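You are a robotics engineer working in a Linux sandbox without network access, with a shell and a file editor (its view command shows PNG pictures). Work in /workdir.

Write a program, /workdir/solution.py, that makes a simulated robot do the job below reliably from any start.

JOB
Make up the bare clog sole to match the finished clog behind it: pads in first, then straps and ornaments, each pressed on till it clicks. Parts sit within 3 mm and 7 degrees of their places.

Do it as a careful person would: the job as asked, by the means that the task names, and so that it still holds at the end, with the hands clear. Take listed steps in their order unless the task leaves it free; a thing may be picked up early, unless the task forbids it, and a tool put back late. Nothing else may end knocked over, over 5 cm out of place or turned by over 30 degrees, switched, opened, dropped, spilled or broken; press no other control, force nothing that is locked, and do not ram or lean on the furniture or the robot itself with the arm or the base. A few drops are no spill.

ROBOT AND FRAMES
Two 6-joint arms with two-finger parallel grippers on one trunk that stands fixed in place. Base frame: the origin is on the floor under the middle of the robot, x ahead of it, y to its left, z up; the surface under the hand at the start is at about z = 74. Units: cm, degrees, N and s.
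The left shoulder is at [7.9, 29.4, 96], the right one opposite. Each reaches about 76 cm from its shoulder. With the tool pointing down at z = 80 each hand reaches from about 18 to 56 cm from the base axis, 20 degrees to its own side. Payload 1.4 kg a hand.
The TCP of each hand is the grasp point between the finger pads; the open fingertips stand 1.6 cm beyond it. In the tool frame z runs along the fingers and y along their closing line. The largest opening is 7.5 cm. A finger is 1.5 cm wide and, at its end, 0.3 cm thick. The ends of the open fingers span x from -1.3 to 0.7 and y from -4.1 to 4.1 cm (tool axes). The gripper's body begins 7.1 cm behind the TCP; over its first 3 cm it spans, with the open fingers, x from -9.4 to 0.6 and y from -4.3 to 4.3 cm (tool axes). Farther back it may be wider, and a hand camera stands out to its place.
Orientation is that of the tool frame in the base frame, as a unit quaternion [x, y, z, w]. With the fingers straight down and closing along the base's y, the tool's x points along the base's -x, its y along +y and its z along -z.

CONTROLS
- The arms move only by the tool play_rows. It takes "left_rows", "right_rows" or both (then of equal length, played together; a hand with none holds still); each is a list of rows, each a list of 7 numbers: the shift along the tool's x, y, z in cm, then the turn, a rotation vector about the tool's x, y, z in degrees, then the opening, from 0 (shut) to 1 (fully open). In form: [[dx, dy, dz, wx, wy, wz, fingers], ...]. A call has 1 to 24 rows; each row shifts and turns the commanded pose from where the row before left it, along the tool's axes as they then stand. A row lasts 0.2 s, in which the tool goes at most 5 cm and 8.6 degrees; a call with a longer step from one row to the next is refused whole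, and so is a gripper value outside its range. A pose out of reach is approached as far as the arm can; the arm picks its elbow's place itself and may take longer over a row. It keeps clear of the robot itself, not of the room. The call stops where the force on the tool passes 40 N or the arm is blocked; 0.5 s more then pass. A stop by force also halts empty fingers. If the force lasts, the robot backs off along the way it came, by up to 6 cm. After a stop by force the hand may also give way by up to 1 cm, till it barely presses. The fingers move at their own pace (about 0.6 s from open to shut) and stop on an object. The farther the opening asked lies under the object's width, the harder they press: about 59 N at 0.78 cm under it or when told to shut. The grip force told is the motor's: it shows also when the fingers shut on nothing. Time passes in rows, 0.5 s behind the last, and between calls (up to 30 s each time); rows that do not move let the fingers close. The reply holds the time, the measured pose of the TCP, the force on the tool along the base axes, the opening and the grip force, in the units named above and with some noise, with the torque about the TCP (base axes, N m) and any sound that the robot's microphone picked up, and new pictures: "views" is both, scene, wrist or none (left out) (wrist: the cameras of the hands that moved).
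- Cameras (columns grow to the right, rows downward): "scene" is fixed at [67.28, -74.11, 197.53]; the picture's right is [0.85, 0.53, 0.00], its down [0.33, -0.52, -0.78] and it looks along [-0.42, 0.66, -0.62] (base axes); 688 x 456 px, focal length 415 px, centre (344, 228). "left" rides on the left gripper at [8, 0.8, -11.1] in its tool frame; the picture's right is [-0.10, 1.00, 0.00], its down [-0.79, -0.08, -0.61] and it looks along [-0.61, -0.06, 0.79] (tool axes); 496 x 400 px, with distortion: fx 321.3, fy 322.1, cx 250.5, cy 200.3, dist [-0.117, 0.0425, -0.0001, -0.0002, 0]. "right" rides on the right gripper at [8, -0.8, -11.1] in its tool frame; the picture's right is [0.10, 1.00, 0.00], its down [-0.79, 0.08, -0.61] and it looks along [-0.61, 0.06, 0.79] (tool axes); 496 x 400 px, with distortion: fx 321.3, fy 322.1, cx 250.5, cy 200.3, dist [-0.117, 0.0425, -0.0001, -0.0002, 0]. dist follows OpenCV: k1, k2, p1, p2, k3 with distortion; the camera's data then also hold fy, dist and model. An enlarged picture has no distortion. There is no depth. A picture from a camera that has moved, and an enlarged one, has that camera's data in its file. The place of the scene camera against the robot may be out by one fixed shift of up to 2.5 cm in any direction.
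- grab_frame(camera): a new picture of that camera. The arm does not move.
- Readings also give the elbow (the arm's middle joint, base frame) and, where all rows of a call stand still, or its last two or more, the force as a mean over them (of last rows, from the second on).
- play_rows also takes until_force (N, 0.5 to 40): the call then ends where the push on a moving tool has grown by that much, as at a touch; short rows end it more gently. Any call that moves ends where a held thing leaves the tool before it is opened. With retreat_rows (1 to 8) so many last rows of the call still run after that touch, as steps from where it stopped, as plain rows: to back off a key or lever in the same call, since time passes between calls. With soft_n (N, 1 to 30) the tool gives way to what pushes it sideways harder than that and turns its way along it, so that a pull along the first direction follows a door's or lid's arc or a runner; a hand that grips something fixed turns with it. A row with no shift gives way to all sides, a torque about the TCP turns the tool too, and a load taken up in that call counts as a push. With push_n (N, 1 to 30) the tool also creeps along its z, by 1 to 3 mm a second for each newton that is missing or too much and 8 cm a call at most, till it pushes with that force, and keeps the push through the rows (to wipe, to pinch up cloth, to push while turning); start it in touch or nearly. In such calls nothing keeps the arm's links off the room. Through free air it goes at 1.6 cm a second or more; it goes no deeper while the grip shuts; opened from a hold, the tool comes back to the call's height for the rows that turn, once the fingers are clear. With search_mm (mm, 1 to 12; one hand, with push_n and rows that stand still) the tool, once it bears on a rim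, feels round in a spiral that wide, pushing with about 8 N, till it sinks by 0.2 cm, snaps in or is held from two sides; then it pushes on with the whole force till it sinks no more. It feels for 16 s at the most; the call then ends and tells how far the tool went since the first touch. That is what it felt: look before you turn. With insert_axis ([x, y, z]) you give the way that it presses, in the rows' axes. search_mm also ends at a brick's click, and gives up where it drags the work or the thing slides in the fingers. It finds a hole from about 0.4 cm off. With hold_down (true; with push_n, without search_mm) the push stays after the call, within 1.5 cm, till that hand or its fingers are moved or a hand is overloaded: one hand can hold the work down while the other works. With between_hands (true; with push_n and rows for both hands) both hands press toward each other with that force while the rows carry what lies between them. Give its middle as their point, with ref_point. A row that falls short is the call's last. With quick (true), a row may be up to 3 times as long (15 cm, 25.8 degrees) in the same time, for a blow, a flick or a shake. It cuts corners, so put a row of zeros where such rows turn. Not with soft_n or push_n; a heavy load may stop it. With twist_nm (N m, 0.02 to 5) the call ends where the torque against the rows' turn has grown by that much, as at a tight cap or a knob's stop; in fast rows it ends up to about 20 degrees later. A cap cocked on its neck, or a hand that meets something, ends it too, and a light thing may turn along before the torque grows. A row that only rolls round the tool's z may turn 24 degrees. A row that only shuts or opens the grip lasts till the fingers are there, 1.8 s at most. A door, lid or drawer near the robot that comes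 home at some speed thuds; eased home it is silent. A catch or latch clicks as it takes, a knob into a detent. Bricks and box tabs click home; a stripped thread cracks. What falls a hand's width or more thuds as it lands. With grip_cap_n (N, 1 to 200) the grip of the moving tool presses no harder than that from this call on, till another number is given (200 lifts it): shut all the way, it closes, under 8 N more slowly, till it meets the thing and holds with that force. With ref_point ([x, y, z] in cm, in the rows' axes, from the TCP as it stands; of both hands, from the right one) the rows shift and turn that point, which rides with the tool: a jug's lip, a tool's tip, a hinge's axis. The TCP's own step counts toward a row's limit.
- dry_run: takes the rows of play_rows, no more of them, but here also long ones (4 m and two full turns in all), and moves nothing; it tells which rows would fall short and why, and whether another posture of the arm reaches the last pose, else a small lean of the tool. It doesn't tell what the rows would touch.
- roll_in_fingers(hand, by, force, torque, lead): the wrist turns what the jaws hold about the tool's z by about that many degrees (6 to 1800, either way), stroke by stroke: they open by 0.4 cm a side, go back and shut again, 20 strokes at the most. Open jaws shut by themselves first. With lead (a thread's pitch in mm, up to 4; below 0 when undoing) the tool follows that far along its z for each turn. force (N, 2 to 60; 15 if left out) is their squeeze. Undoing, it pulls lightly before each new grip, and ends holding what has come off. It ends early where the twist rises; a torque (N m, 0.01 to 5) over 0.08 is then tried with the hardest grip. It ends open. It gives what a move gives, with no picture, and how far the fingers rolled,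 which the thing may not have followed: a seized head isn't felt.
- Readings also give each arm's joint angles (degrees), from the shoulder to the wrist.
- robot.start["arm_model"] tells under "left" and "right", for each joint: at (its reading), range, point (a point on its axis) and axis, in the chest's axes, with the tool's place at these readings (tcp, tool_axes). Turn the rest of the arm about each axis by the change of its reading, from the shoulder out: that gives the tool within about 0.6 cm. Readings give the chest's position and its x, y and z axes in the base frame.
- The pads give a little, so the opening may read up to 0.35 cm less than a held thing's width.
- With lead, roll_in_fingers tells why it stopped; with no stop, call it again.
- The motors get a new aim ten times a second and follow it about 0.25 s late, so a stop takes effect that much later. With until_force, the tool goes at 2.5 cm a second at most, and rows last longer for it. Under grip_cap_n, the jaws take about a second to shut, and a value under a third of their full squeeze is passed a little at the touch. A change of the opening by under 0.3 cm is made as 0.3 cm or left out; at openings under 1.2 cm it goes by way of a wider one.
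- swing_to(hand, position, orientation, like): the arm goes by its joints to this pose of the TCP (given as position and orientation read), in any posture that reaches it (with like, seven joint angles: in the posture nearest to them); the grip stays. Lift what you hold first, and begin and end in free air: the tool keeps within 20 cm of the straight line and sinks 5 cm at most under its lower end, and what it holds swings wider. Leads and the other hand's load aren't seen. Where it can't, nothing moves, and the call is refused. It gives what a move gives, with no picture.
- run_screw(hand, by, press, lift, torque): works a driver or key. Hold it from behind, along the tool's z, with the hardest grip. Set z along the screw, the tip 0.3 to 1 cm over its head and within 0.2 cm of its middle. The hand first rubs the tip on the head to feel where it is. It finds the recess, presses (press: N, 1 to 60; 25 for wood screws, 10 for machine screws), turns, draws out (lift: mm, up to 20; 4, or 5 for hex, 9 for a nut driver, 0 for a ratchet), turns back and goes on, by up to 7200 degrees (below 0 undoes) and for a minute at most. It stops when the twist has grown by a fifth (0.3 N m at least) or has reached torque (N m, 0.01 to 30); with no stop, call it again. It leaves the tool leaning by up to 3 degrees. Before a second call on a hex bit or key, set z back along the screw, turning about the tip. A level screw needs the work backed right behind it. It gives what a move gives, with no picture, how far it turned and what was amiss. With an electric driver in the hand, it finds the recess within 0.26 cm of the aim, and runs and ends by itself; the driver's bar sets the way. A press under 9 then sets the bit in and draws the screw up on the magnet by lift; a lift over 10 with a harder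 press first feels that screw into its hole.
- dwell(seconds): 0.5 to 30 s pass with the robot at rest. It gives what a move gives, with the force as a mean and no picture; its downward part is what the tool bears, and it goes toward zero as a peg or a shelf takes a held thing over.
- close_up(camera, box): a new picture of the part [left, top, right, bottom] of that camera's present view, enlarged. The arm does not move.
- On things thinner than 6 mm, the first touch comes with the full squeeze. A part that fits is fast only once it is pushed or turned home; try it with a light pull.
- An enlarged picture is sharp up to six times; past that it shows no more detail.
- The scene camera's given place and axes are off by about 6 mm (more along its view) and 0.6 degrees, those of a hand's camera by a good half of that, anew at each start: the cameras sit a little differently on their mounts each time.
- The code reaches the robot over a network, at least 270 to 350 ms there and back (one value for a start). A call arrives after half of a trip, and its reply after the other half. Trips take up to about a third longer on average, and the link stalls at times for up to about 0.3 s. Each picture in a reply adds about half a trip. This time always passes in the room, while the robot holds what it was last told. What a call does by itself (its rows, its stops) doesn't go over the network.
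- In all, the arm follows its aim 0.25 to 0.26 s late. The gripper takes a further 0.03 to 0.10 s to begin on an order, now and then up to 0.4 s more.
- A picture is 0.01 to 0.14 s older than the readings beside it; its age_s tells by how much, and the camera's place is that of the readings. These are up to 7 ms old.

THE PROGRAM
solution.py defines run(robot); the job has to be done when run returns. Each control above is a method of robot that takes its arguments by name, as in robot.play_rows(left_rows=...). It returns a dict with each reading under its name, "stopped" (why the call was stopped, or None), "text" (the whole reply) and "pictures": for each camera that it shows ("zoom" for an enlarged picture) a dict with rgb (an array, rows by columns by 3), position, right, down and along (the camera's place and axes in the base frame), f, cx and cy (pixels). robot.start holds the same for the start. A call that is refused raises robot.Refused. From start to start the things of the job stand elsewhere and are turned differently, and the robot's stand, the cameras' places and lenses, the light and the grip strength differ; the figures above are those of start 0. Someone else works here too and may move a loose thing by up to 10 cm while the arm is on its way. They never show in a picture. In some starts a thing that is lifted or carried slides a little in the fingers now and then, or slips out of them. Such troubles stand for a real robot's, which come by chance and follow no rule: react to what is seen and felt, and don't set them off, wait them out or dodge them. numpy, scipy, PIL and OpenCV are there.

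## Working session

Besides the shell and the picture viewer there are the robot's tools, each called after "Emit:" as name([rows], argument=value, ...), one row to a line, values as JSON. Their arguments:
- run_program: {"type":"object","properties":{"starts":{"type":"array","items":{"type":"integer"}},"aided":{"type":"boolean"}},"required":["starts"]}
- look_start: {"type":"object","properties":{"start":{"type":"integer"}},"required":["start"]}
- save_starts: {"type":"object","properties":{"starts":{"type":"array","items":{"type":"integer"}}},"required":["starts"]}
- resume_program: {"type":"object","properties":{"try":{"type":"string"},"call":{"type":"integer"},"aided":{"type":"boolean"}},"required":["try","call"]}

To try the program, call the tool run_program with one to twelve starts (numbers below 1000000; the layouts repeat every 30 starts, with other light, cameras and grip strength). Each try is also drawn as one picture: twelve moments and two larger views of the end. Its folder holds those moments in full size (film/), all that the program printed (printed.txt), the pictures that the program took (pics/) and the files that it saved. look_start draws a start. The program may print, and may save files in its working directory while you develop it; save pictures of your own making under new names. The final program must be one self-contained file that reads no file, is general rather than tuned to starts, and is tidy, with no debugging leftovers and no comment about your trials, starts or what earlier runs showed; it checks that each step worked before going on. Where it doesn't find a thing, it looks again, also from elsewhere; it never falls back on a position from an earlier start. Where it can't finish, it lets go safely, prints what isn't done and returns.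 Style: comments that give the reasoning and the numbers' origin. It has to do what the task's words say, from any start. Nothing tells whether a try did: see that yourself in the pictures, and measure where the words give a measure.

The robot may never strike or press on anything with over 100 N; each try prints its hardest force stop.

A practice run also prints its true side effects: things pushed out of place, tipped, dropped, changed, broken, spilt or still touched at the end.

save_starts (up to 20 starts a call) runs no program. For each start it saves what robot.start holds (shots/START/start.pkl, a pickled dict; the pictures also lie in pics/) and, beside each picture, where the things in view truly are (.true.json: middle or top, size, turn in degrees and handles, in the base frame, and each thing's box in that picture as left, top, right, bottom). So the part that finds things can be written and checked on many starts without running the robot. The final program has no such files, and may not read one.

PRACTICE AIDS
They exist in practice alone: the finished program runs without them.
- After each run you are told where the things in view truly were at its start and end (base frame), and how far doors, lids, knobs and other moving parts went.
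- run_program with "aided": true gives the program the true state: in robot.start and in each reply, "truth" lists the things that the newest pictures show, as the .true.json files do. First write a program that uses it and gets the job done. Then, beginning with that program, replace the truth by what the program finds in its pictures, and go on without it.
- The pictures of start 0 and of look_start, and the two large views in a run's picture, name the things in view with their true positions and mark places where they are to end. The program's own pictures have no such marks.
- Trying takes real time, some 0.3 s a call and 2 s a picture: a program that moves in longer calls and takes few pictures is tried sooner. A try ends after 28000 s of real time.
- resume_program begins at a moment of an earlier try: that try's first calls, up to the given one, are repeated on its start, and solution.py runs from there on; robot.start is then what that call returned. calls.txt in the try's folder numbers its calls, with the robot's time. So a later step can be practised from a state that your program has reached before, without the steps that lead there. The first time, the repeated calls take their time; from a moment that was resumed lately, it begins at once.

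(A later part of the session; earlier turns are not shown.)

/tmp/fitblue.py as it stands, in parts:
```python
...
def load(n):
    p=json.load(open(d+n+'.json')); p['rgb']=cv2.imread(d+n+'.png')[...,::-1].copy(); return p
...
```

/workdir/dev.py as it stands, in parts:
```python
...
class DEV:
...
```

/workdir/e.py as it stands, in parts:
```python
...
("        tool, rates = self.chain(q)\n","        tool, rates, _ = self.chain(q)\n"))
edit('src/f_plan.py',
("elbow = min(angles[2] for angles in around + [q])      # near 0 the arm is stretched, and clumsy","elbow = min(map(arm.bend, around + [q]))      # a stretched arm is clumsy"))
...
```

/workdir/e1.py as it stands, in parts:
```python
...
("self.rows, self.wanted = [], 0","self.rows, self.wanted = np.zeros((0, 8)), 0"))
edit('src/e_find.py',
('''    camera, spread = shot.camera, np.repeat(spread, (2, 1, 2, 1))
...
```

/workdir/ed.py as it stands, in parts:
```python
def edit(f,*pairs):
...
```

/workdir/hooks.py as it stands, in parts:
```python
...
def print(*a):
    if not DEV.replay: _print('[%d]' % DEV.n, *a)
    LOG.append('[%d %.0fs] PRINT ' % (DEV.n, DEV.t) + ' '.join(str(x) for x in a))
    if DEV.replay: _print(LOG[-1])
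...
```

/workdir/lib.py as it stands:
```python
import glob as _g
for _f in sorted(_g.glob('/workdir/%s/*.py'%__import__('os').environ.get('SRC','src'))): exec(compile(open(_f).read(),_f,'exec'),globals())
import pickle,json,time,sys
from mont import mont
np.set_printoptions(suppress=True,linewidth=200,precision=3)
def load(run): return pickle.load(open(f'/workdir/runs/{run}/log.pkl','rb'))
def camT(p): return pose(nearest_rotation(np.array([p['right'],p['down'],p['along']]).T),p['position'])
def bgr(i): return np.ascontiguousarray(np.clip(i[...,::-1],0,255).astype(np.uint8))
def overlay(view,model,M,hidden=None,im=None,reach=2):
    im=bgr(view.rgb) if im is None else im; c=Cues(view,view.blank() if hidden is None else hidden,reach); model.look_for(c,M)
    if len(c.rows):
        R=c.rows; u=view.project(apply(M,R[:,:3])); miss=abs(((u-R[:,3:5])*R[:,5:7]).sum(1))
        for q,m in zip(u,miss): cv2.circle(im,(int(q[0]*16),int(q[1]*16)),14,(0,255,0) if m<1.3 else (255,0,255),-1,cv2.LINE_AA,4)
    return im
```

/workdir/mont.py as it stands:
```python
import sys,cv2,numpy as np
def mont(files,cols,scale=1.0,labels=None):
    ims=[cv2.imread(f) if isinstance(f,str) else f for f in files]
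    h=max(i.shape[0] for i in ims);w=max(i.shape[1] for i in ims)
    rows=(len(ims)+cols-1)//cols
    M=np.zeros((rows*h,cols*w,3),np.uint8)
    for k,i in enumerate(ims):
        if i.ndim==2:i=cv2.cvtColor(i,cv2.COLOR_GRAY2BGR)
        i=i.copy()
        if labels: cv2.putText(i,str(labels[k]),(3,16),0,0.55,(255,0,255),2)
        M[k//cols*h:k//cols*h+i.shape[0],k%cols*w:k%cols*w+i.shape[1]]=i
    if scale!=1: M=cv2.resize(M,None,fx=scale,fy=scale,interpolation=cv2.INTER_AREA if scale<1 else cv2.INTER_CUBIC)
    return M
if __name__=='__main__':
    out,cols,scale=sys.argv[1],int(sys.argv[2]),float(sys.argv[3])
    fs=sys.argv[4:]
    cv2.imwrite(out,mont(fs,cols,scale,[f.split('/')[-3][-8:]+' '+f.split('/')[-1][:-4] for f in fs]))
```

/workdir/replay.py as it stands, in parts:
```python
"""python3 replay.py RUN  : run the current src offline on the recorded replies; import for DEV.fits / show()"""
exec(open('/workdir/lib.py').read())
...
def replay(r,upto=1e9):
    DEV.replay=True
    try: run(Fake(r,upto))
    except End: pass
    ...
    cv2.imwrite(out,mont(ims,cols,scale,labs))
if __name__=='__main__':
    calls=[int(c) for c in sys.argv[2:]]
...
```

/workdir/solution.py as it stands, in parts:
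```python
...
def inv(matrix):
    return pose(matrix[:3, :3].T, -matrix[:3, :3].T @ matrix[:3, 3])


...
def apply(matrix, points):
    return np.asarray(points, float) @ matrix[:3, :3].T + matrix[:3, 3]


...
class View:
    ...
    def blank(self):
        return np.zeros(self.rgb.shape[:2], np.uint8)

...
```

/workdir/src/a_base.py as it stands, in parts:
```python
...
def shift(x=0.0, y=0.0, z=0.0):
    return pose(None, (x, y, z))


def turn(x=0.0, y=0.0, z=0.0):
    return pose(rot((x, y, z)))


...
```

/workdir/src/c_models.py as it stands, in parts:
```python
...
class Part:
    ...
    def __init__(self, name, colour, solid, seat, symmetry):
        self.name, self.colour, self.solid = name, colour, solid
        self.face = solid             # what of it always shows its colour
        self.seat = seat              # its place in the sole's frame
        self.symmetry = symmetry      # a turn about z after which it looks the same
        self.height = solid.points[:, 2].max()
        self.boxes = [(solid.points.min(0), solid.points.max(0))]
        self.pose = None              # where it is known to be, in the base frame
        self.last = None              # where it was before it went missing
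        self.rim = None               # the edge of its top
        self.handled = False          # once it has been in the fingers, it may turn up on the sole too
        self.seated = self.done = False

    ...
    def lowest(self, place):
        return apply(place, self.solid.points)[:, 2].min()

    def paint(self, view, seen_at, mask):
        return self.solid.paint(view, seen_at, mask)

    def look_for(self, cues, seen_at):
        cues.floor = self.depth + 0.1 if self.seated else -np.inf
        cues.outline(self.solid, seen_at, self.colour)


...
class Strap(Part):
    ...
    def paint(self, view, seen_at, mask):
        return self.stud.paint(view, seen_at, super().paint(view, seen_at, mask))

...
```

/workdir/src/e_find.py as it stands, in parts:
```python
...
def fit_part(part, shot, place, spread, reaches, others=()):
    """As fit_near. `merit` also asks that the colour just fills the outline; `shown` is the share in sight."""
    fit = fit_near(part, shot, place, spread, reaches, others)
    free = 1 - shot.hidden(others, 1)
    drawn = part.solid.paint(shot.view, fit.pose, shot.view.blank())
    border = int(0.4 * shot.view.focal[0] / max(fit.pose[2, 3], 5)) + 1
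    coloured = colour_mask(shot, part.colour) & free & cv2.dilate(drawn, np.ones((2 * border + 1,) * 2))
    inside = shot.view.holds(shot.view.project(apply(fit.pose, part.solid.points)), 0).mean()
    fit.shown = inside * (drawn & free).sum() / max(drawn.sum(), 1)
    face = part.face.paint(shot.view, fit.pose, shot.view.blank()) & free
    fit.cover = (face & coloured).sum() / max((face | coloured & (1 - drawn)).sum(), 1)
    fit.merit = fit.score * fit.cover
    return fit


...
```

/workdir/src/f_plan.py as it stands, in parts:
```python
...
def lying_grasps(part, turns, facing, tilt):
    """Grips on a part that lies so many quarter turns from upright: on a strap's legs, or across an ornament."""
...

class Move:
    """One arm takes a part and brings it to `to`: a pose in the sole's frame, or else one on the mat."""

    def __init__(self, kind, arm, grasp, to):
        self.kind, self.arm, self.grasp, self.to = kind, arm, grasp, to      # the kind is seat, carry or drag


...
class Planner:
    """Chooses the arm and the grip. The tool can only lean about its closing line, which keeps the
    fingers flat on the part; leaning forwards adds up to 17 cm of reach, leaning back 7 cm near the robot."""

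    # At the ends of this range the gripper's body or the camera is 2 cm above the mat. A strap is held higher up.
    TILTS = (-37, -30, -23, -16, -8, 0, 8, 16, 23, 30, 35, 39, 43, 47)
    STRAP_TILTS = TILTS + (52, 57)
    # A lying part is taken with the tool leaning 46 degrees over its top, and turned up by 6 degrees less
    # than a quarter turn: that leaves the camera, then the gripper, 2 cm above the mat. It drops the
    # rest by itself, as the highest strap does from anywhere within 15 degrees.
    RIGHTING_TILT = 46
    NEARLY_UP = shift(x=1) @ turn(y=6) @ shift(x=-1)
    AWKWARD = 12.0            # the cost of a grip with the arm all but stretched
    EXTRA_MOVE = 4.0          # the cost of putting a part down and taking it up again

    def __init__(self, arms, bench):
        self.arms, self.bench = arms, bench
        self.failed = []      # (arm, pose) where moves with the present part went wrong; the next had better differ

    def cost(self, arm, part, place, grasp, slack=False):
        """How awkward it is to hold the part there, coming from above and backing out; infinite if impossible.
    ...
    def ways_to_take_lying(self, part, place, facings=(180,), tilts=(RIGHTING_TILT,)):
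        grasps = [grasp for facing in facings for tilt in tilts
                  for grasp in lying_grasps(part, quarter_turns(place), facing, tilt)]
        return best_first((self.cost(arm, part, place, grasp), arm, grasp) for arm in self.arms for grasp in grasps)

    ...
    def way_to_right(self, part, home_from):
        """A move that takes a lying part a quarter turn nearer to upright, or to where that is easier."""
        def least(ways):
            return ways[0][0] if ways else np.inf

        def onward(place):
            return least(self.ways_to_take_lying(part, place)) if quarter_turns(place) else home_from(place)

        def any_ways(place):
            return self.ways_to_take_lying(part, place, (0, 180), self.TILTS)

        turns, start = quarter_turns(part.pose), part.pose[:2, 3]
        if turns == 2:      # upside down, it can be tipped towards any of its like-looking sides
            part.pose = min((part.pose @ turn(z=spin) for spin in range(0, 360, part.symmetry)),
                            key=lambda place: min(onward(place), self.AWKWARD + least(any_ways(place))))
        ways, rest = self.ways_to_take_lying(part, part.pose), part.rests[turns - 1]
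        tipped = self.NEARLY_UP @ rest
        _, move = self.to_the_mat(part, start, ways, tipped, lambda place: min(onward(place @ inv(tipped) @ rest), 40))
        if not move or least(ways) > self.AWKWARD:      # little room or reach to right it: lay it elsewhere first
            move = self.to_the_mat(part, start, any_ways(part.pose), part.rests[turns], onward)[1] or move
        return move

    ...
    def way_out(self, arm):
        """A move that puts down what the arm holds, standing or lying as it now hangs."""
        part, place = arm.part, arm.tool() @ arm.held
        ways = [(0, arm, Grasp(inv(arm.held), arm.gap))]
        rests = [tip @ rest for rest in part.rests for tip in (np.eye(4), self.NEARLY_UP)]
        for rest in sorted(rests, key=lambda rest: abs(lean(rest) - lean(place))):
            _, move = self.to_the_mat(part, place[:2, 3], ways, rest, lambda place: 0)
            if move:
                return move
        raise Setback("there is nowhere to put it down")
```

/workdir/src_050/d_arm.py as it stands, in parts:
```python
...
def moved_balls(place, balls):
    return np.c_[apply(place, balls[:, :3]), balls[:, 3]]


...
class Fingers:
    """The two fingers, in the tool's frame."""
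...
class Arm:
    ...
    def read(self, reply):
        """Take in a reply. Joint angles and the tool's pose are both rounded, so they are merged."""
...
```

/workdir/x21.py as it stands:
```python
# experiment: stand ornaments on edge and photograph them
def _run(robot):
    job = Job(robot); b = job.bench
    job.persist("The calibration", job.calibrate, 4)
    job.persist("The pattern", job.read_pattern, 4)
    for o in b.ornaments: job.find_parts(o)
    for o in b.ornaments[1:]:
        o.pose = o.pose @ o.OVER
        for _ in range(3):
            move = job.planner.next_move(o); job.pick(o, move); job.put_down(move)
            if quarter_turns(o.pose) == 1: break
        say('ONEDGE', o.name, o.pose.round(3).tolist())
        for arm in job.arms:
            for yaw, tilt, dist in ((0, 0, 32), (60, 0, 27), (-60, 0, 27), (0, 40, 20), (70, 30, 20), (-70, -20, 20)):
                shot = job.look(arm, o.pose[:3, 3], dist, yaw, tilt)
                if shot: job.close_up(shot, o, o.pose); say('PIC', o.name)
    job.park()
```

```bash
cd /workdir; for r in 052_start0 052_start1; do sed -n '/MOVE/,$p' runs/$r/log.txt | cut -c1-170 | grep -v "^ \|PIC" | head -50; echo; done
```

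```text
[85 178s] MOVE brass ornament [39.86 -8.55] lean 180 right tilt 0 width 1.71 carry to [40. -8.] lean 180
[90 198s]   confirm brass ornament [39.51 -8.32 74.75] lean 179 vs truth [-0.06 -0.47 -0.28] yaw -65.7/-108.0 tilt 0
[93 202s]   confirm brass ornament [39.37 -8.26 74.67] lean 180 vs truth [-0.15 -0.45 -0.17] yaw -62.9/-108.0 tilt 0
[98 208s]   touch_down True load 4.6 
[98 208s]   felt z 74.76 seen 74.68
[102 213s]   settle True steps 4 [ 0.03 -0.09 -0.04 -0.15 -0.17 -0.02]
[103 215s]   gripped gap 1.55 of 1.71
[106 218s]   held gap 1.55 [-0.06  0.01 -0.06  0.05  0.18  0.  ] score 1.00 vs truth [-0.12 -0.54 -0.1 ] yaw -64.2/-109.0 tilt 1
[119 237s]   touch_down True load 3.2 
[119 237s]   let go, load 3.2 gap 1.55
[122 242s] MOVE brass ornament [40.04 -7.92] lean 180 left tilt 16 width 1.71 carry to [40.04 -7.92] lean 180
[128 264s]   confirm brass ornament [40.75 -8.33 74.87] lean 179 vs truth [ 0.56 -0.89  0.13] yaw -60.8/-104.0 tilt 0
[130 268s] EXC Traceback (most recent call last):
<run_path>.Setback: it was not where it had been seen

[130 268s] PRINT EXC pick(o, move); job.put_down(move)
<run_path>.Setback: it was not where it had been seen

[71 150s] MOVE brass ornament [36.    0.47] lean 179 left tilt 1 width 1.71 carry to [36. -4.] lean 180
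[75 167s]   confirm brass ornament [36.48  0.15 74.66] lean 179 vs truth [ 0.39 -0.32 -0.03] yaw -60.8/-118.0 tilt 0
[78 171s]   confirm brass ornament [36.37  0.18 75.01] lean 179 vs truth [ 0.26 -0.29  0.26] yaw -59.8/-118.0 tilt 0
[84 178s]   touch_down True load 4.6 
[84 178s]   felt z 75.13 seen 75.11
[93 189s]   settle True steps 9 [ 0.    0.13 -0.05  0.45 -0.12 -0.12]
[94 191s]   gripped gap 1.60 of 1.71
[97 194s]   held gap 1.60 [-0.09  0.01 -0.06  0.3  -1.34 -0.01] score 1.00 vs truth [ 0.23 -0.37  0.21] yaw -59.9/-117.0 tilt 0
[108 212s]   touch_down True load 5.1 
[108 212s]   let go, load 5.1 gap 1.60
[111 218s] MOVE brass ornament [36.   -3.93] lean 180 left tilt 0 width 1.71 carry to [36.   -3.93] lean 180
[115 230s]   confirm brass ornament [36.1  -3.93 74.88] lean 179 vs truth [ 0.42 -0.43  0.09] yaw -62.6/-116.0 tilt 0
[118 234s]   confirm brass ornament [36.01 -3.88 75.09] lean 179 vs truth [ 0.3  -0.36  0.34] yaw -61.7/-116.0 tilt 0
[124 242s]   touch_down True load 4.3 
[124 242s]   felt z 75.21 seen 75.19
[127 246s]   settle True steps 3 [ 0.11 -0.02  0.07 -0.1  -0.16  0.  ]
[128 248s]   gripped gap 1.60 of 1.71
[131 251s]   held gap 1.60 [ 0.17  0.01  0.03  0.28 -0.52 -0.01] score 1.00 vs truth [ 0.26 -0.34  0.37] yaw -60.2/-116.0 tilt 1
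[143 268s]   touch_down True load 4.2 
[143 268s]   let go, load 4.2 gap 1.60
[146 274s] MOVE brass ornament [36.16 -3.88] lean 180 left tilt 0 width 1.71 carry to [36.16 -3.88] lean 180
[150 286s]   confirm brass ornament [36.23 -3.89 74.88] lean 179 vs truth [ 0.45 -0.4   0.09] yaw -61.7/-115.0 tilt 0
[153 291s]   confirm brass ornament [36.13 -3.88 75.07] lean 179 vs truth [ 0.32 -0.34  0.32] yaw -61.4/-115.0 tilt 0
[160 300s]   touch_down True load 3.5 
[160 300s]   felt z 75.24 seen 75.17
[167 308s]   settle True steps 7 [-0.01 -0.09  0.06 -0.09  0.16 -0.01]
[168 310s]   gripped gap 1.60 of 1.71
[171 313s]   held gap 1.60 [ 0.14  0.01  0.02  0.24 -0.6  -0.01] score 1.00 vs truth [ 0.24 -0.25  0.4 ] yaw -60.0/-115.0 tilt 0
[183 331s]   touch_down True load 4.0 
[183 331s]   let go, load 4.0 gap 1.60
[186 336s] ONEDGE brass ornament [[0.499, -0.866, 0.0, 36.321], [-0.866, -0.499, -0.0, -4.098], [0.0, -0.0, -1.0, 74.8], [0.0, 0.0, 0.0, 1.0]]
[224 417s] MOVE flower ornament [41.57  0.99] lean 180 right tilt 46 width 2.996 carry to [ 43.93 -11.87] lean 96
[227 426s]   confirm flower ornament [41.4   1.05 74.97] REJECTED
[232 435s]   touch_down True load 4.3 
[232 435s]   felt z 74.72 seen 74.81
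[236 440s]   settle True steps 4 [ 0.14  0.09  0.03  0.11 -0.56  0.11]
[237 442s]   gripped gap 2.62 of 3.00
[240 444s]   held gap 2.62 [ 0.04  0.03  0.03  0.22 -0.2   0.15] score 0.88 vs truth [ 0.25  0.2  -0.12] yaw 33.9/4.0 tilt 1
[257 473s]   touch_down True load 4.0 
[257 473s]   let go, load 4.0 gap 2.62
[260 478s] ONEDGE flower ornament [[0.0, -0.867, -0.499, 43.517], [-0.0, -0.499, 0.867, -11.939], [-1.0, 0.0, -0.0, 75.365], [0.0, 0.0, 0.0, 1.0]]
```

```bash
cd /workdir; cat > t93.py <<'EOF'
exec(open('replay.py').read().split("if __name__")[0])
exec(open('x21.py').read())
import io, contextlib
with contextlib.redirect_stdout(io.StringIO()): replay(sys.argv[1], int(sys.argv[2]))
job = DEV.job; P = job.planner; b = job.bench; o = b.ornaments[1]
print(o.pose)
for spin in range(0, 360, 30):
    w = P.ways_to_take_lying(o, o.pose @ turn(z=spin)); print(spin, [(round(c, 1), a.side) for c, a, g in w])
    if w: W = w
g = lying_grasps(o, 2, 180, 46)[0]
for nm, r in (('pick', o.rests[2]), ('put', P.NEARLY_UP @ o.rests[1])):
    B = moved_balls(shift(z=-o.lowest(r)) @ r @ g.tool, Fingers(g.opening).balls); print(nm, 'over mat', (B[:, 2] - B[:, 3])[B[:, 3] > 1].min(), 'tips', Fingers.lowest(r @ g.tool), o.lowest(r))
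g = lying_grasps(o, 1, 180, 46)[0]
for nm, r in (('pick', o.rests[1]), ('put', P.NEARLY_UP @ o.rests[0])):
    B = moved_balls(shift(z=-o.lowest(r)) @ r @ g.tool, Fingers(g.opening).balls); print(nm, 'over mat', (B[:, 2] - B[:, 3])[B[:, 3] > 1].min(), 'tips', Fingers.lowest(r @ g.tool), o.lowest(r))
EOF
python3 t93.py 052_start1 111
```

```text
[111 218s] PRINT [[ 0.5  -0.87 -0.   36.  ]
 [-0.87 -0.5   0.   -3.93]
 [-0.   -0.   -1.   74.8 ]
 [ 0.    0.    0.    1.  ]]
[111 218s] PRINT 0 [(np.float64(2.4), 'left')]
[111 218s] PRINT 30 [(np.float64(3.5), 'left')]
[111 218s] PRINT 60 []
[111 218s] PRINT 90 []
[111 218s] PRINT 120 []
[111 218s] PRINT 150 []
[111 218s] PRINT 180 [(np.float64(7.4), 'right')]
[111 218s] PRINT 210 [(np.float64(7.8), 'right')]
[111 218s] PRINT 240 [(np.float64(5.7), 'right')]
[111 218s] PRINT 270 [(np.float64(7.1), 'right'), (np.float64(9.8), 'left')]
[111 218s] PRINT 300 []
[111 218s] PRINT 330 [(np.float64(6.5), 'left'), (np.float64(8.9), 'right')]
[111 218s] PRINT pick over mat 2.070701455499287 tips [-0.02  0.    0.15] -3.3306690738754696e-16
[111 218s] PRINT put over mat 0.9119337297567078 tips [-0.36  0.   -0.  ] 0.01593308317668929
[111 218s] PRINT pick over mat 2.275701455499287 tips [0.36 0.   0.35] -0.0050000000000000044
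[111 218s] PRINT put over mat 0.4673382725249211 tips [-0.56  0.   -0.45] 0.01515662717380975
```

```bash
cd /workdir; cat > /tmp/e2.py <<'EOF'
import sys; sys.path.insert(0, '/workdir')
from ed import edit
edit('src/f_plan.py',
('''class Move:
''', '''def nearly_at(part, rest):
    """A part tipped back from a rest by a third of the angle at which it would topple. Let go, it drops the rest."""
    points = apply(rest, part.solid.points)
    tipped = turn(y=np.degrees(np.arctan2(np.ptp(points[:, 0]) / 2, points[:, 2].mean())) / 3) @ rest
    return shift(z=-part.lowest(tipped)) @ tipped


class Move:
'''),
('''    # A lying part is taken with the tool leaning 46 degrees over its top, and turned up by 6 degrees less
    # than a quarter turn: that leaves the camera, then the gripper, 2 cm above the mat. It drops the
    # rest by itself, as the highest strap does from anywhere within 15 degrees.
    RIGHTING_TILT = 46
    NEARLY_UP = shift(x=1) @ turn(y=6) @ shift(x=-1)
''', '''    # To right a part, the tool swings through all of that range, which is nearly a quarter turn.
    RIGHTING_TILT = TILTS[-1]
'''),
('''        tipped = self.NEARLY_UP @ rest
''', '''        tipped = nearly_at(part, rest)
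'''),
('''        rests = [tip @ rest for rest in part.rests for tip in (np.eye(4), self.NEARLY_UP)]
''', '''        rests = [*part.rests, *(nearly_at(part, rest) for rest in part.rests[:-1])]
'''))
edit('src/c_models.py',
('''        self.face = solid             # what of it always shows its colour
''', ''),
('''    def look_for(self, cues, seen_at):
        cues.floor =''', '''    def paint_face(self, view, seen_at):
        """Mask of what of it always shows its colour."""
        return self.solid.paint(view, seen_at, view.blank())

    def look_for(self, cues, seen_at):
        cues.floor ='''),
('''    def look_for(self, cues, seen_at):
        """Only its flat top shows well''', '''    def seen_face(self, seen_at):
        """The step that makes the face that the camera sees its top."""
        return np.eye(4) if inv(seen_at)[2, 3] > 0.4 else self.OVER

    def paint_face(self, view, seen_at):
        return self.face.paint(view, seen_at @ self.seen_face(seen_at), view.blank())

    def look_for(self, cues, seen_at):
        """Only its flat top shows well'''))
edit('src/e_find.py', ('part.face.paint(shot.view, fit.pose, shot.view.blank())', 'part.paint_face(shot.view, fit.pose)'))
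EOF
python3 /tmp/e2.py; ./build.sh dev; cat x21.py >> solution.py; F=$(ls runs/052_start1/pics/*zoom.png | tail -12); python3 mont.py /tmp/m.png 6 0.5 $F
```

```text
(no output)
```

View /tmp/m.png

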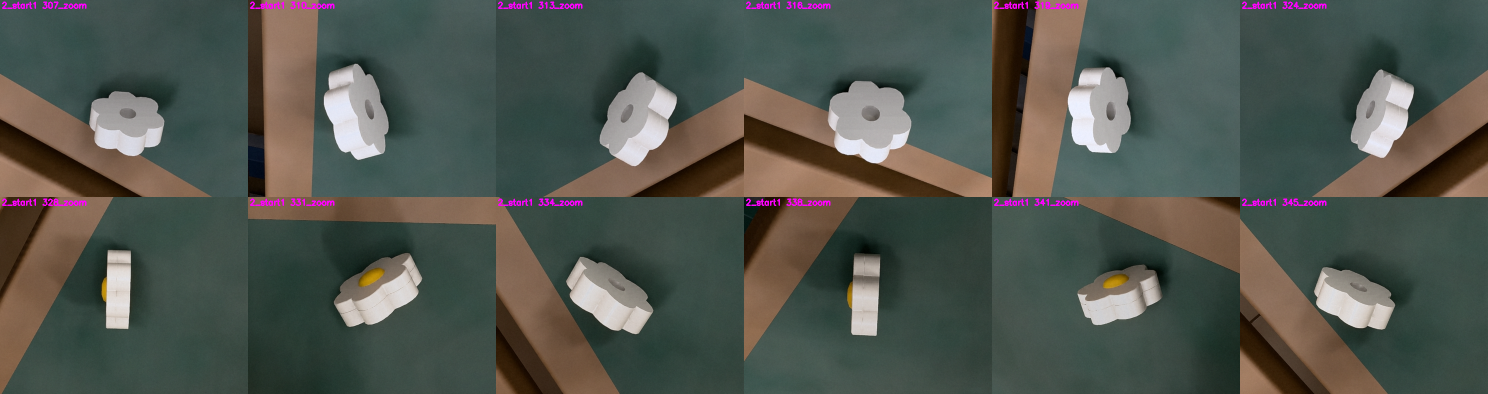

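Emit:
run_program(starts=[0,2,3], aided=true)

```text
start 0: the program ran to its end; ended at 437 s after 218 calls; force stops 0; side effects: none; picture: runs/053_start0/film.png
truly, at the start (base frame, cm): bare clog sole middle [45.8, 13.5, 75.7], turned -10.0 degrees; round clog pad middle [58.7, -0.8, 74.4], turned -137.0 degrees; long clog pad middle [46.4, -9.4, 74.4], turned -95.0 degrees; yellow clog strap middle [55.4, 28.0, 76.2], turned -60.0 degrees; brass ornament middle [43.0, 3.9, 74.4], turned -127.0 degrees; red clog strap middle [44.7, 34.5, 76.8], turned -86.0 degrees; flower ornament middle [37.0, 2.9, 74.4], turned -54.0 degrees; blue clog strap middle [41.3, 27.6, 77.4], turned -69.0 degrees; brass ornament middle [39.5, -7.8, 74.4], turned -108.0 degrees; knob rose middle [49.3, -37.0, 74.4], turned -90.0 degrees; finished clog middle [72.8, 15.5, 82.8], turned -90.0 degrees; keyhole shield middle [48.8, -43.0, 74.4], turned -90.0 degrees; pattern riser middle [72.8, 15.5, 76.0], turned -90.0 degrees
truly, at the end (base frame, cm): bare clog sole middle [52.9, 9.3, 75.7], turned -10.0 degrees; round clog pad middle [58.7, -0.8, 74.4], turned -137.0 degrees; long clog pad middle [46.4, -9.4, 74.4], turned -95.0 degrees; yellow clog strap middle [55.4, 28.0, 76.2], turned -60.0 degrees; red clog strap middle [44.7, 34.5, 76.8], turned -86.0 degrees; flower ornament middle [40.1, -10.9, 75.4], turned -150.0 degrees; blue clog strap middle [41.3, 27.6, 77.4], turned -69.0 degrees; brass ornament middle [35.8, -4.0, 74.8], turned -30.0 degrees; keyhole shield middle [48.8, -43.0, 74.4], turned -90.0 degrees; knob rose middle [49.3, -37.0, 74.4], turned -90.0 degrees; latch follower middle [49.3, -49.2, 75.1], turned -90.0 degrees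; latch bolt middle [55.4, -44.3, 74.9], turned -90.0 degrees; red tape gun middle [50.7, 59.2, 76.9], turned 5.0 degrees; dead bolt middle [61.3, -45.8, 75.2], turned -90.0 degrees
[218] cpu 20

start 2: the program ran to its end; ended at 456 s after 226 calls; force stops 0; side effects: none; picture: runs/053_start2/film.png
truly, at the start (base frame, cm): bare clog sole middle [51.8, 14.2, 75.7], turned -95.0 degrees; round clog pad middle [46.9, -5.7, 74.4], turned -81.0 degrees; long clog pad middle [40.2, -3.3, 74.4], turned 89.0 degrees; yellow clog strap middle [54.7, 33.4, 75.0], turned -125.0 degrees; brass ornament middle [41.0, 15.6, 74.4], turned -118.0 degrees; red clog strap middle [44.4, 43.6, 75.0], turned 112.0 degrees; flower ornament middle [39.2, 5.7, 74.4], turned -68.0 degrees; blue clog strap middle [35.2, 36.0, 77.4], turned -82.0 degrees; brass ornament middle [29.7, -11.1, 74.4], turned -75.0 degrees; finished clog middle [67.8, 15.5, 82.8], turned -90.0 degrees; pattern riser middle [67.8, 15.5, 76.0], turned -90.0 degrees; knob rose middle [44.3, -37.0, 74.4], turned -90.0 degrees
truly, at the end (base frame, cm): bare clog sole middle [51.8, 14.2, 75.7], turned -95.0 degrees; round clog pad middle [46.9, -5.7, 74.4], turned -81.0 degrees; long clog pad middle [40.2, -3.3, 74.4], turned 89.0 degrees; yellow clog strap middle [54.7, 33.4, 75.0], turned -125.0 degrees; brass ornament middle [41.0, 15.6, 74.4], turned -118.0 degrees; red clog strap middle [44.4, 43.6, 75.0], turned 112.0 degrees; flower ornament middle [36.3, 3.5, 75.4], turned -26.0 degrees; blue clog strap middle [35.2, 36.0, 77.4], turned -82.0 degrees; brass ornament middle [36.3, 15.6, 74.8], turned 150.0 degrees; keyhole shield middle [43.8, -43.0, 74.4], turned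 -90.0 degrees; latch follower middle [44.3, -49.2, 75.1], turned -90.0 degrees; knob rose middle [44.3, -37.0, 74.4], turned -90.0 degrees; latch bolt middle [50.4, -44.3, 74.9], turned -90.0 degrees; red tape gun middle [45.7, 59.2, 76.9], turned 5.0 degrees; dead bolt middle [56.3, -45.8, 75.2], turned -90.0 degrees; snib slide middle [62.0, -38.7, 75.0], turned -90.0 degrees
truly, parts that move: small brown carton right bottom flap turns from 90 (shut) to 0 (open) degrees: -0 at the start, -0 to -0 on the way, -0 at the end
[226] cpu 19

start 3: the program ran to its end; ended at 464 s after 239 calls; force stops 0; side effects: none; picture: runs/053_start3/film.png
truly, at the start (base frame, cm): bare clog sole middle [49.9, 17.8, 75.7], turned -83.0 degrees; round clog pad middle [56.8, -7.8, 74.4], turned -98.0 degrees; long clog pad middle [45.8, 0.1, 74.4], turned -92.0 degrees; yellow clog strap middle [54.4, 34.9, 76.2], turned -85.0 degrees; brass ornament middle [34.2, 9.1, 74.4], turned -104.0 degrees; red clog strap middle [52.9, 44.4, 76.8], turned -85.0 degrees; flower ornament middle [35.0, -0.1, 74.4], turned -67.0 degrees; blue clog strap middle [35.2, 25.7, 77.4], turned -87.0 degrees; brass ornament middle [47.9, -8.9, 74.4], turned -80.0 degrees; red tape gun middle [50.7, 59.2, 76.9], turned 5.0 degrees; knob rose middle [49.3, -37.0, 74.4], turned -90.0 degrees; small brown carton right bottom flap middle [39.1, 79.5, 74.4], turned to -0.0 degrees (shut 90.0, open 0.0); small brown carton back bottom flap middle [38.7, 83.0, 75.1], turned to 0.0 degrees (shut 90.0, open 0.0)
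truly, at the end (base frame, cm): bare clog sole middle [49.9, 17.8, 75.7], turned -83.0 degrees; round clog pad middle [56.8, -7.8, 74.4], turned -98.0 degrees; long clog pad middle [45.8, 0.1, 74.4], turned -92.0 degrees; yellow clog strap middle [54.4, 34.9, 76.2], turned -85.0 degrees; brass ornament middle [34.3, -6.7, 74.4], turned 148.0 degrees; red clog strap middle [52.9, 44.4, 76.8], turned -85.0 degrees; flower ornament middle [39.5, 8.1, 75.4], turned 180.0 degrees; blue clog strap middle [35.2, 25.7, 77.4], turned -87.0 degrees; brass ornament middle [47.9, -8.9, 74.4], turned -80.0 degrees; knob rose middle [49.3, -37.0, 74.4], turned -90.0 degrees; latch follower middle [49.3, -49.2, 75.1], turned -90.0 degrees; red tape gun middle [50.7, 59.2, 76.9], turned 5.0 degrees; latch bolt middle [55.4, -44.2, 74.9], turned -90.0 degrees; dead bolt middle [61.3, -45.7, 75.2], turned -90.0 degrees
truly, parts that move: small brown carton right bottom flap turns from 90 (shut) to 0 (open) degrees: -0 at the start, -0 to -0 on the way, -0 at the end; small brown carton back bottom flap turns from 90 (shut) to 0 (open) degrees: 0 at the start, 0 to 0 on the way, 0 at the end
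[239] cpu 20
```

```bash
cd /workdir; for r in 053_start3 053_start0; do sed -n '/MOVE/,$p' runs/$r/log.txt | cut -c1-170 | grep -v "^ \|PIC\|settle\|felt\|touch_d" | head -9; echo; done; python3 - <<'EOF'
import pickle,cv2,re,numpy as np
from mont import mont
ims=[];labs=[]
for r in ('053_start3','053_start0','053_start2'):
    R=pickle.load(open('runs/%s/replies.pkl'%r,'rb')); L=open('runs/%s/log.txt'%r).read()
    ns=[int(x) for x in re.findall(r'\[(\d+) \d+s\] PIC brass',L)]
    for n in ns[:12 if r[-1]!='3' else 6]:
        ims.append(cv2.imdecode(R[n][2]['pictures']['zoom']['rgb'],1)[...,::-1].copy()); labs.append(r[-1]+' %d'%n)
    if r[-1]=='3':
        for n,(nm,kw,d) in enumerate(R):
            for t in d.get('truth') or []:
                if t['name']=='brass ornament' and 80<n<135 and t['centre'][1]<0 and t['centre'][0]<45: print(n,t['centre'],t['yaw'],t['tilt'])
cv2.imwrite('/tmp/m.png',mont(ims,6,.5,labs))
EOF
```

```text
[63 132s] MOVE brass ornament [34.77  8.36] lean 180 right tilt 47 width 1.71 carry to [35.89 -7.94] lean 98
[67 145s]   confirm brass ornament [34.89  9.28 74.82] lean 179 vs truth [0.64 0.05 0.07] yaw 75.1/-104.0 tilt 0
[70 150s]   confirm brass ornament [34.61  8.92 74.97] lean 179 vs truth [ 0.41 -0.06  0.09] yaw 74.3/-104.0 tilt 0
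[94 178s]   gripped gap 1.52 of 1.71
[97 181s]   held gap 1.52 [-0.59  0.07  0.63  0.97 26.2  -1.12] score 0.43 vs truth [ 0.41  0.21 -0.13] yaw 75.2/-104.0 tilt 1
[114 209s]   let go, load 3.4 gap 1.52
[117 214s] ONEDGE brass ornament [[0.001, -0.498, -0.867, 35.642], [-0.0, -0.867, 0.498, -7.886], [-1.0, -0.0, -0.001, 74.855], [0.0, 0.0, 0.0, 1.0]]
[157 301s] MOVE flower ornament [35.64 -0.8 ] lean 180 left tilt 47 width 2.996 carry to [40.    7.87] lean 96
[162 317s]   confirm flower ornament [35.55 -0.88 75.01] lean 179 vs truth [ 0.57 -0.79  0.18] yaw -96.2/-67.0 tilt 0

[62 128s] MOVE brass ornament [39.96 -8.52] lean 180 left tilt 47 width 1.71 carry to [35.94 -4.11] lean 98
[65 139s]   confirm brass ornament [40.2  -9.12 74.89] lean 179 vs truth [ 0.62 -1.04  0.24] yaw -62.9/-108.0 tilt 0
[68 144s]   confirm brass ornament [39.92 -8.74 75.27] lean 179 vs truth [ 0.39 -0.82  0.48] yaw -66.8/-108.0 tilt 0
[76 155s]   gripped gap 1.52 of 1.71
[79 158s]   held gap 1.52 [-0.13 -0.02  0.09  0.04 -1.76 -0.06] score 0.85 vs truth [ 0.57 -0.97  0.45] yaw -63.6/-109.0 tilt 1
[92 183s]   let go, load 3.2 gap 1.52
[95 189s] ONEDGE brass ornament [[0.0, 0.868, -0.497, 36.132], [0.0, -0.497, -0.868, -4.279], [-1.0, 0.0, -0.001, 74.855], [0.0, 0.0, 0.0, 1.0]]
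[135 276s] MOVE flower ornament [37.41  2.35] lean 180 right tilt 47 width 2.996 carry to [ 39.94 -11.89] lean 96
[138 287s]   confirm flower ornament [37.16  2.37 74.91] lean 180 vs truth [ 0.11 -0.41  0.  ] yaw 96.3/-54.0 tilt 0

98 [31.4, -0.7, 86.3] -105.0 0
99 [35.8, -7.4, 87.5] 162.0 53
100 [36.3, -8.1, 87.9] 148.0 54
101 [36.3, -8.2, 87.9] 148.0 54
102 [35.2, -7.2, 78.0] 149.0 54
103 [35.2, -7.2, 78.0] 149.0 54
104 [35.1, -7.2, 76.2] 149.0 54
105 [35.0, -7.2, 76.0] 149.0 54
106 [35.1, -7.2, 75.9] 149.0 54
107 [35.0, -7.2, 75.7] 149.0 54
108 [34.9, -7.2, 75.6] 149.0 54
109 [35.1, -7.1, 75.4] 149.0 54
110 [35.1, -7.1, 75.3] 150.0 54
111 [35.1, -7.1, 75.2] 150.0 54
112 [35.1, -7.1, 75.1] 150.0 54
113 [35.0, -7.2, 74.9] 149.0 54
114 [35.0, -7.2, 74.9] 149.0 54
115 [35.0, -7.2, 74.9] 149.0 54
116 [34.3, -6.7, 74.4] 148.0 0
117 [34.3, -6.7, 74.4] 148.0 0
118 [34.3, -6.7, 74.4] 148.0 0
119 [34.3, -6.7, 74.4] 148.0 0
120 [34.3, -6.7, 74.4] 148.0 0
121 [34.3, -6.7, 74.4] 148.0 0
122 [34.3, -6.7, 74.4] 148.0 0
123 [34.3, -6.7, 74.4] 148.0 0
124 [34.3, -6.7, 74.4] 148.0 0
125 [34.3, -6.7, 74.4] 148.0 0
126 [34.3, -6.7, 74.4] 148.0 0
127 [34.3, -6.7, 74.4] 148.0 0
128 [34.3, -6.7, 74.4] 148.0 0
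129 [34.3, -6.7, 74.4] 148.0 0
130 [34.3, -6.7, 74.4] 148.0 0
131 [34.3, -6.7, 74.4] 148.0 0
132 [34.3, -6.7, 74.4] 148.0 0
133 [34.3, -6.7, 74.4] 148.0 0
134 [34.3, -6.7, 74.4] 148.0 0
```

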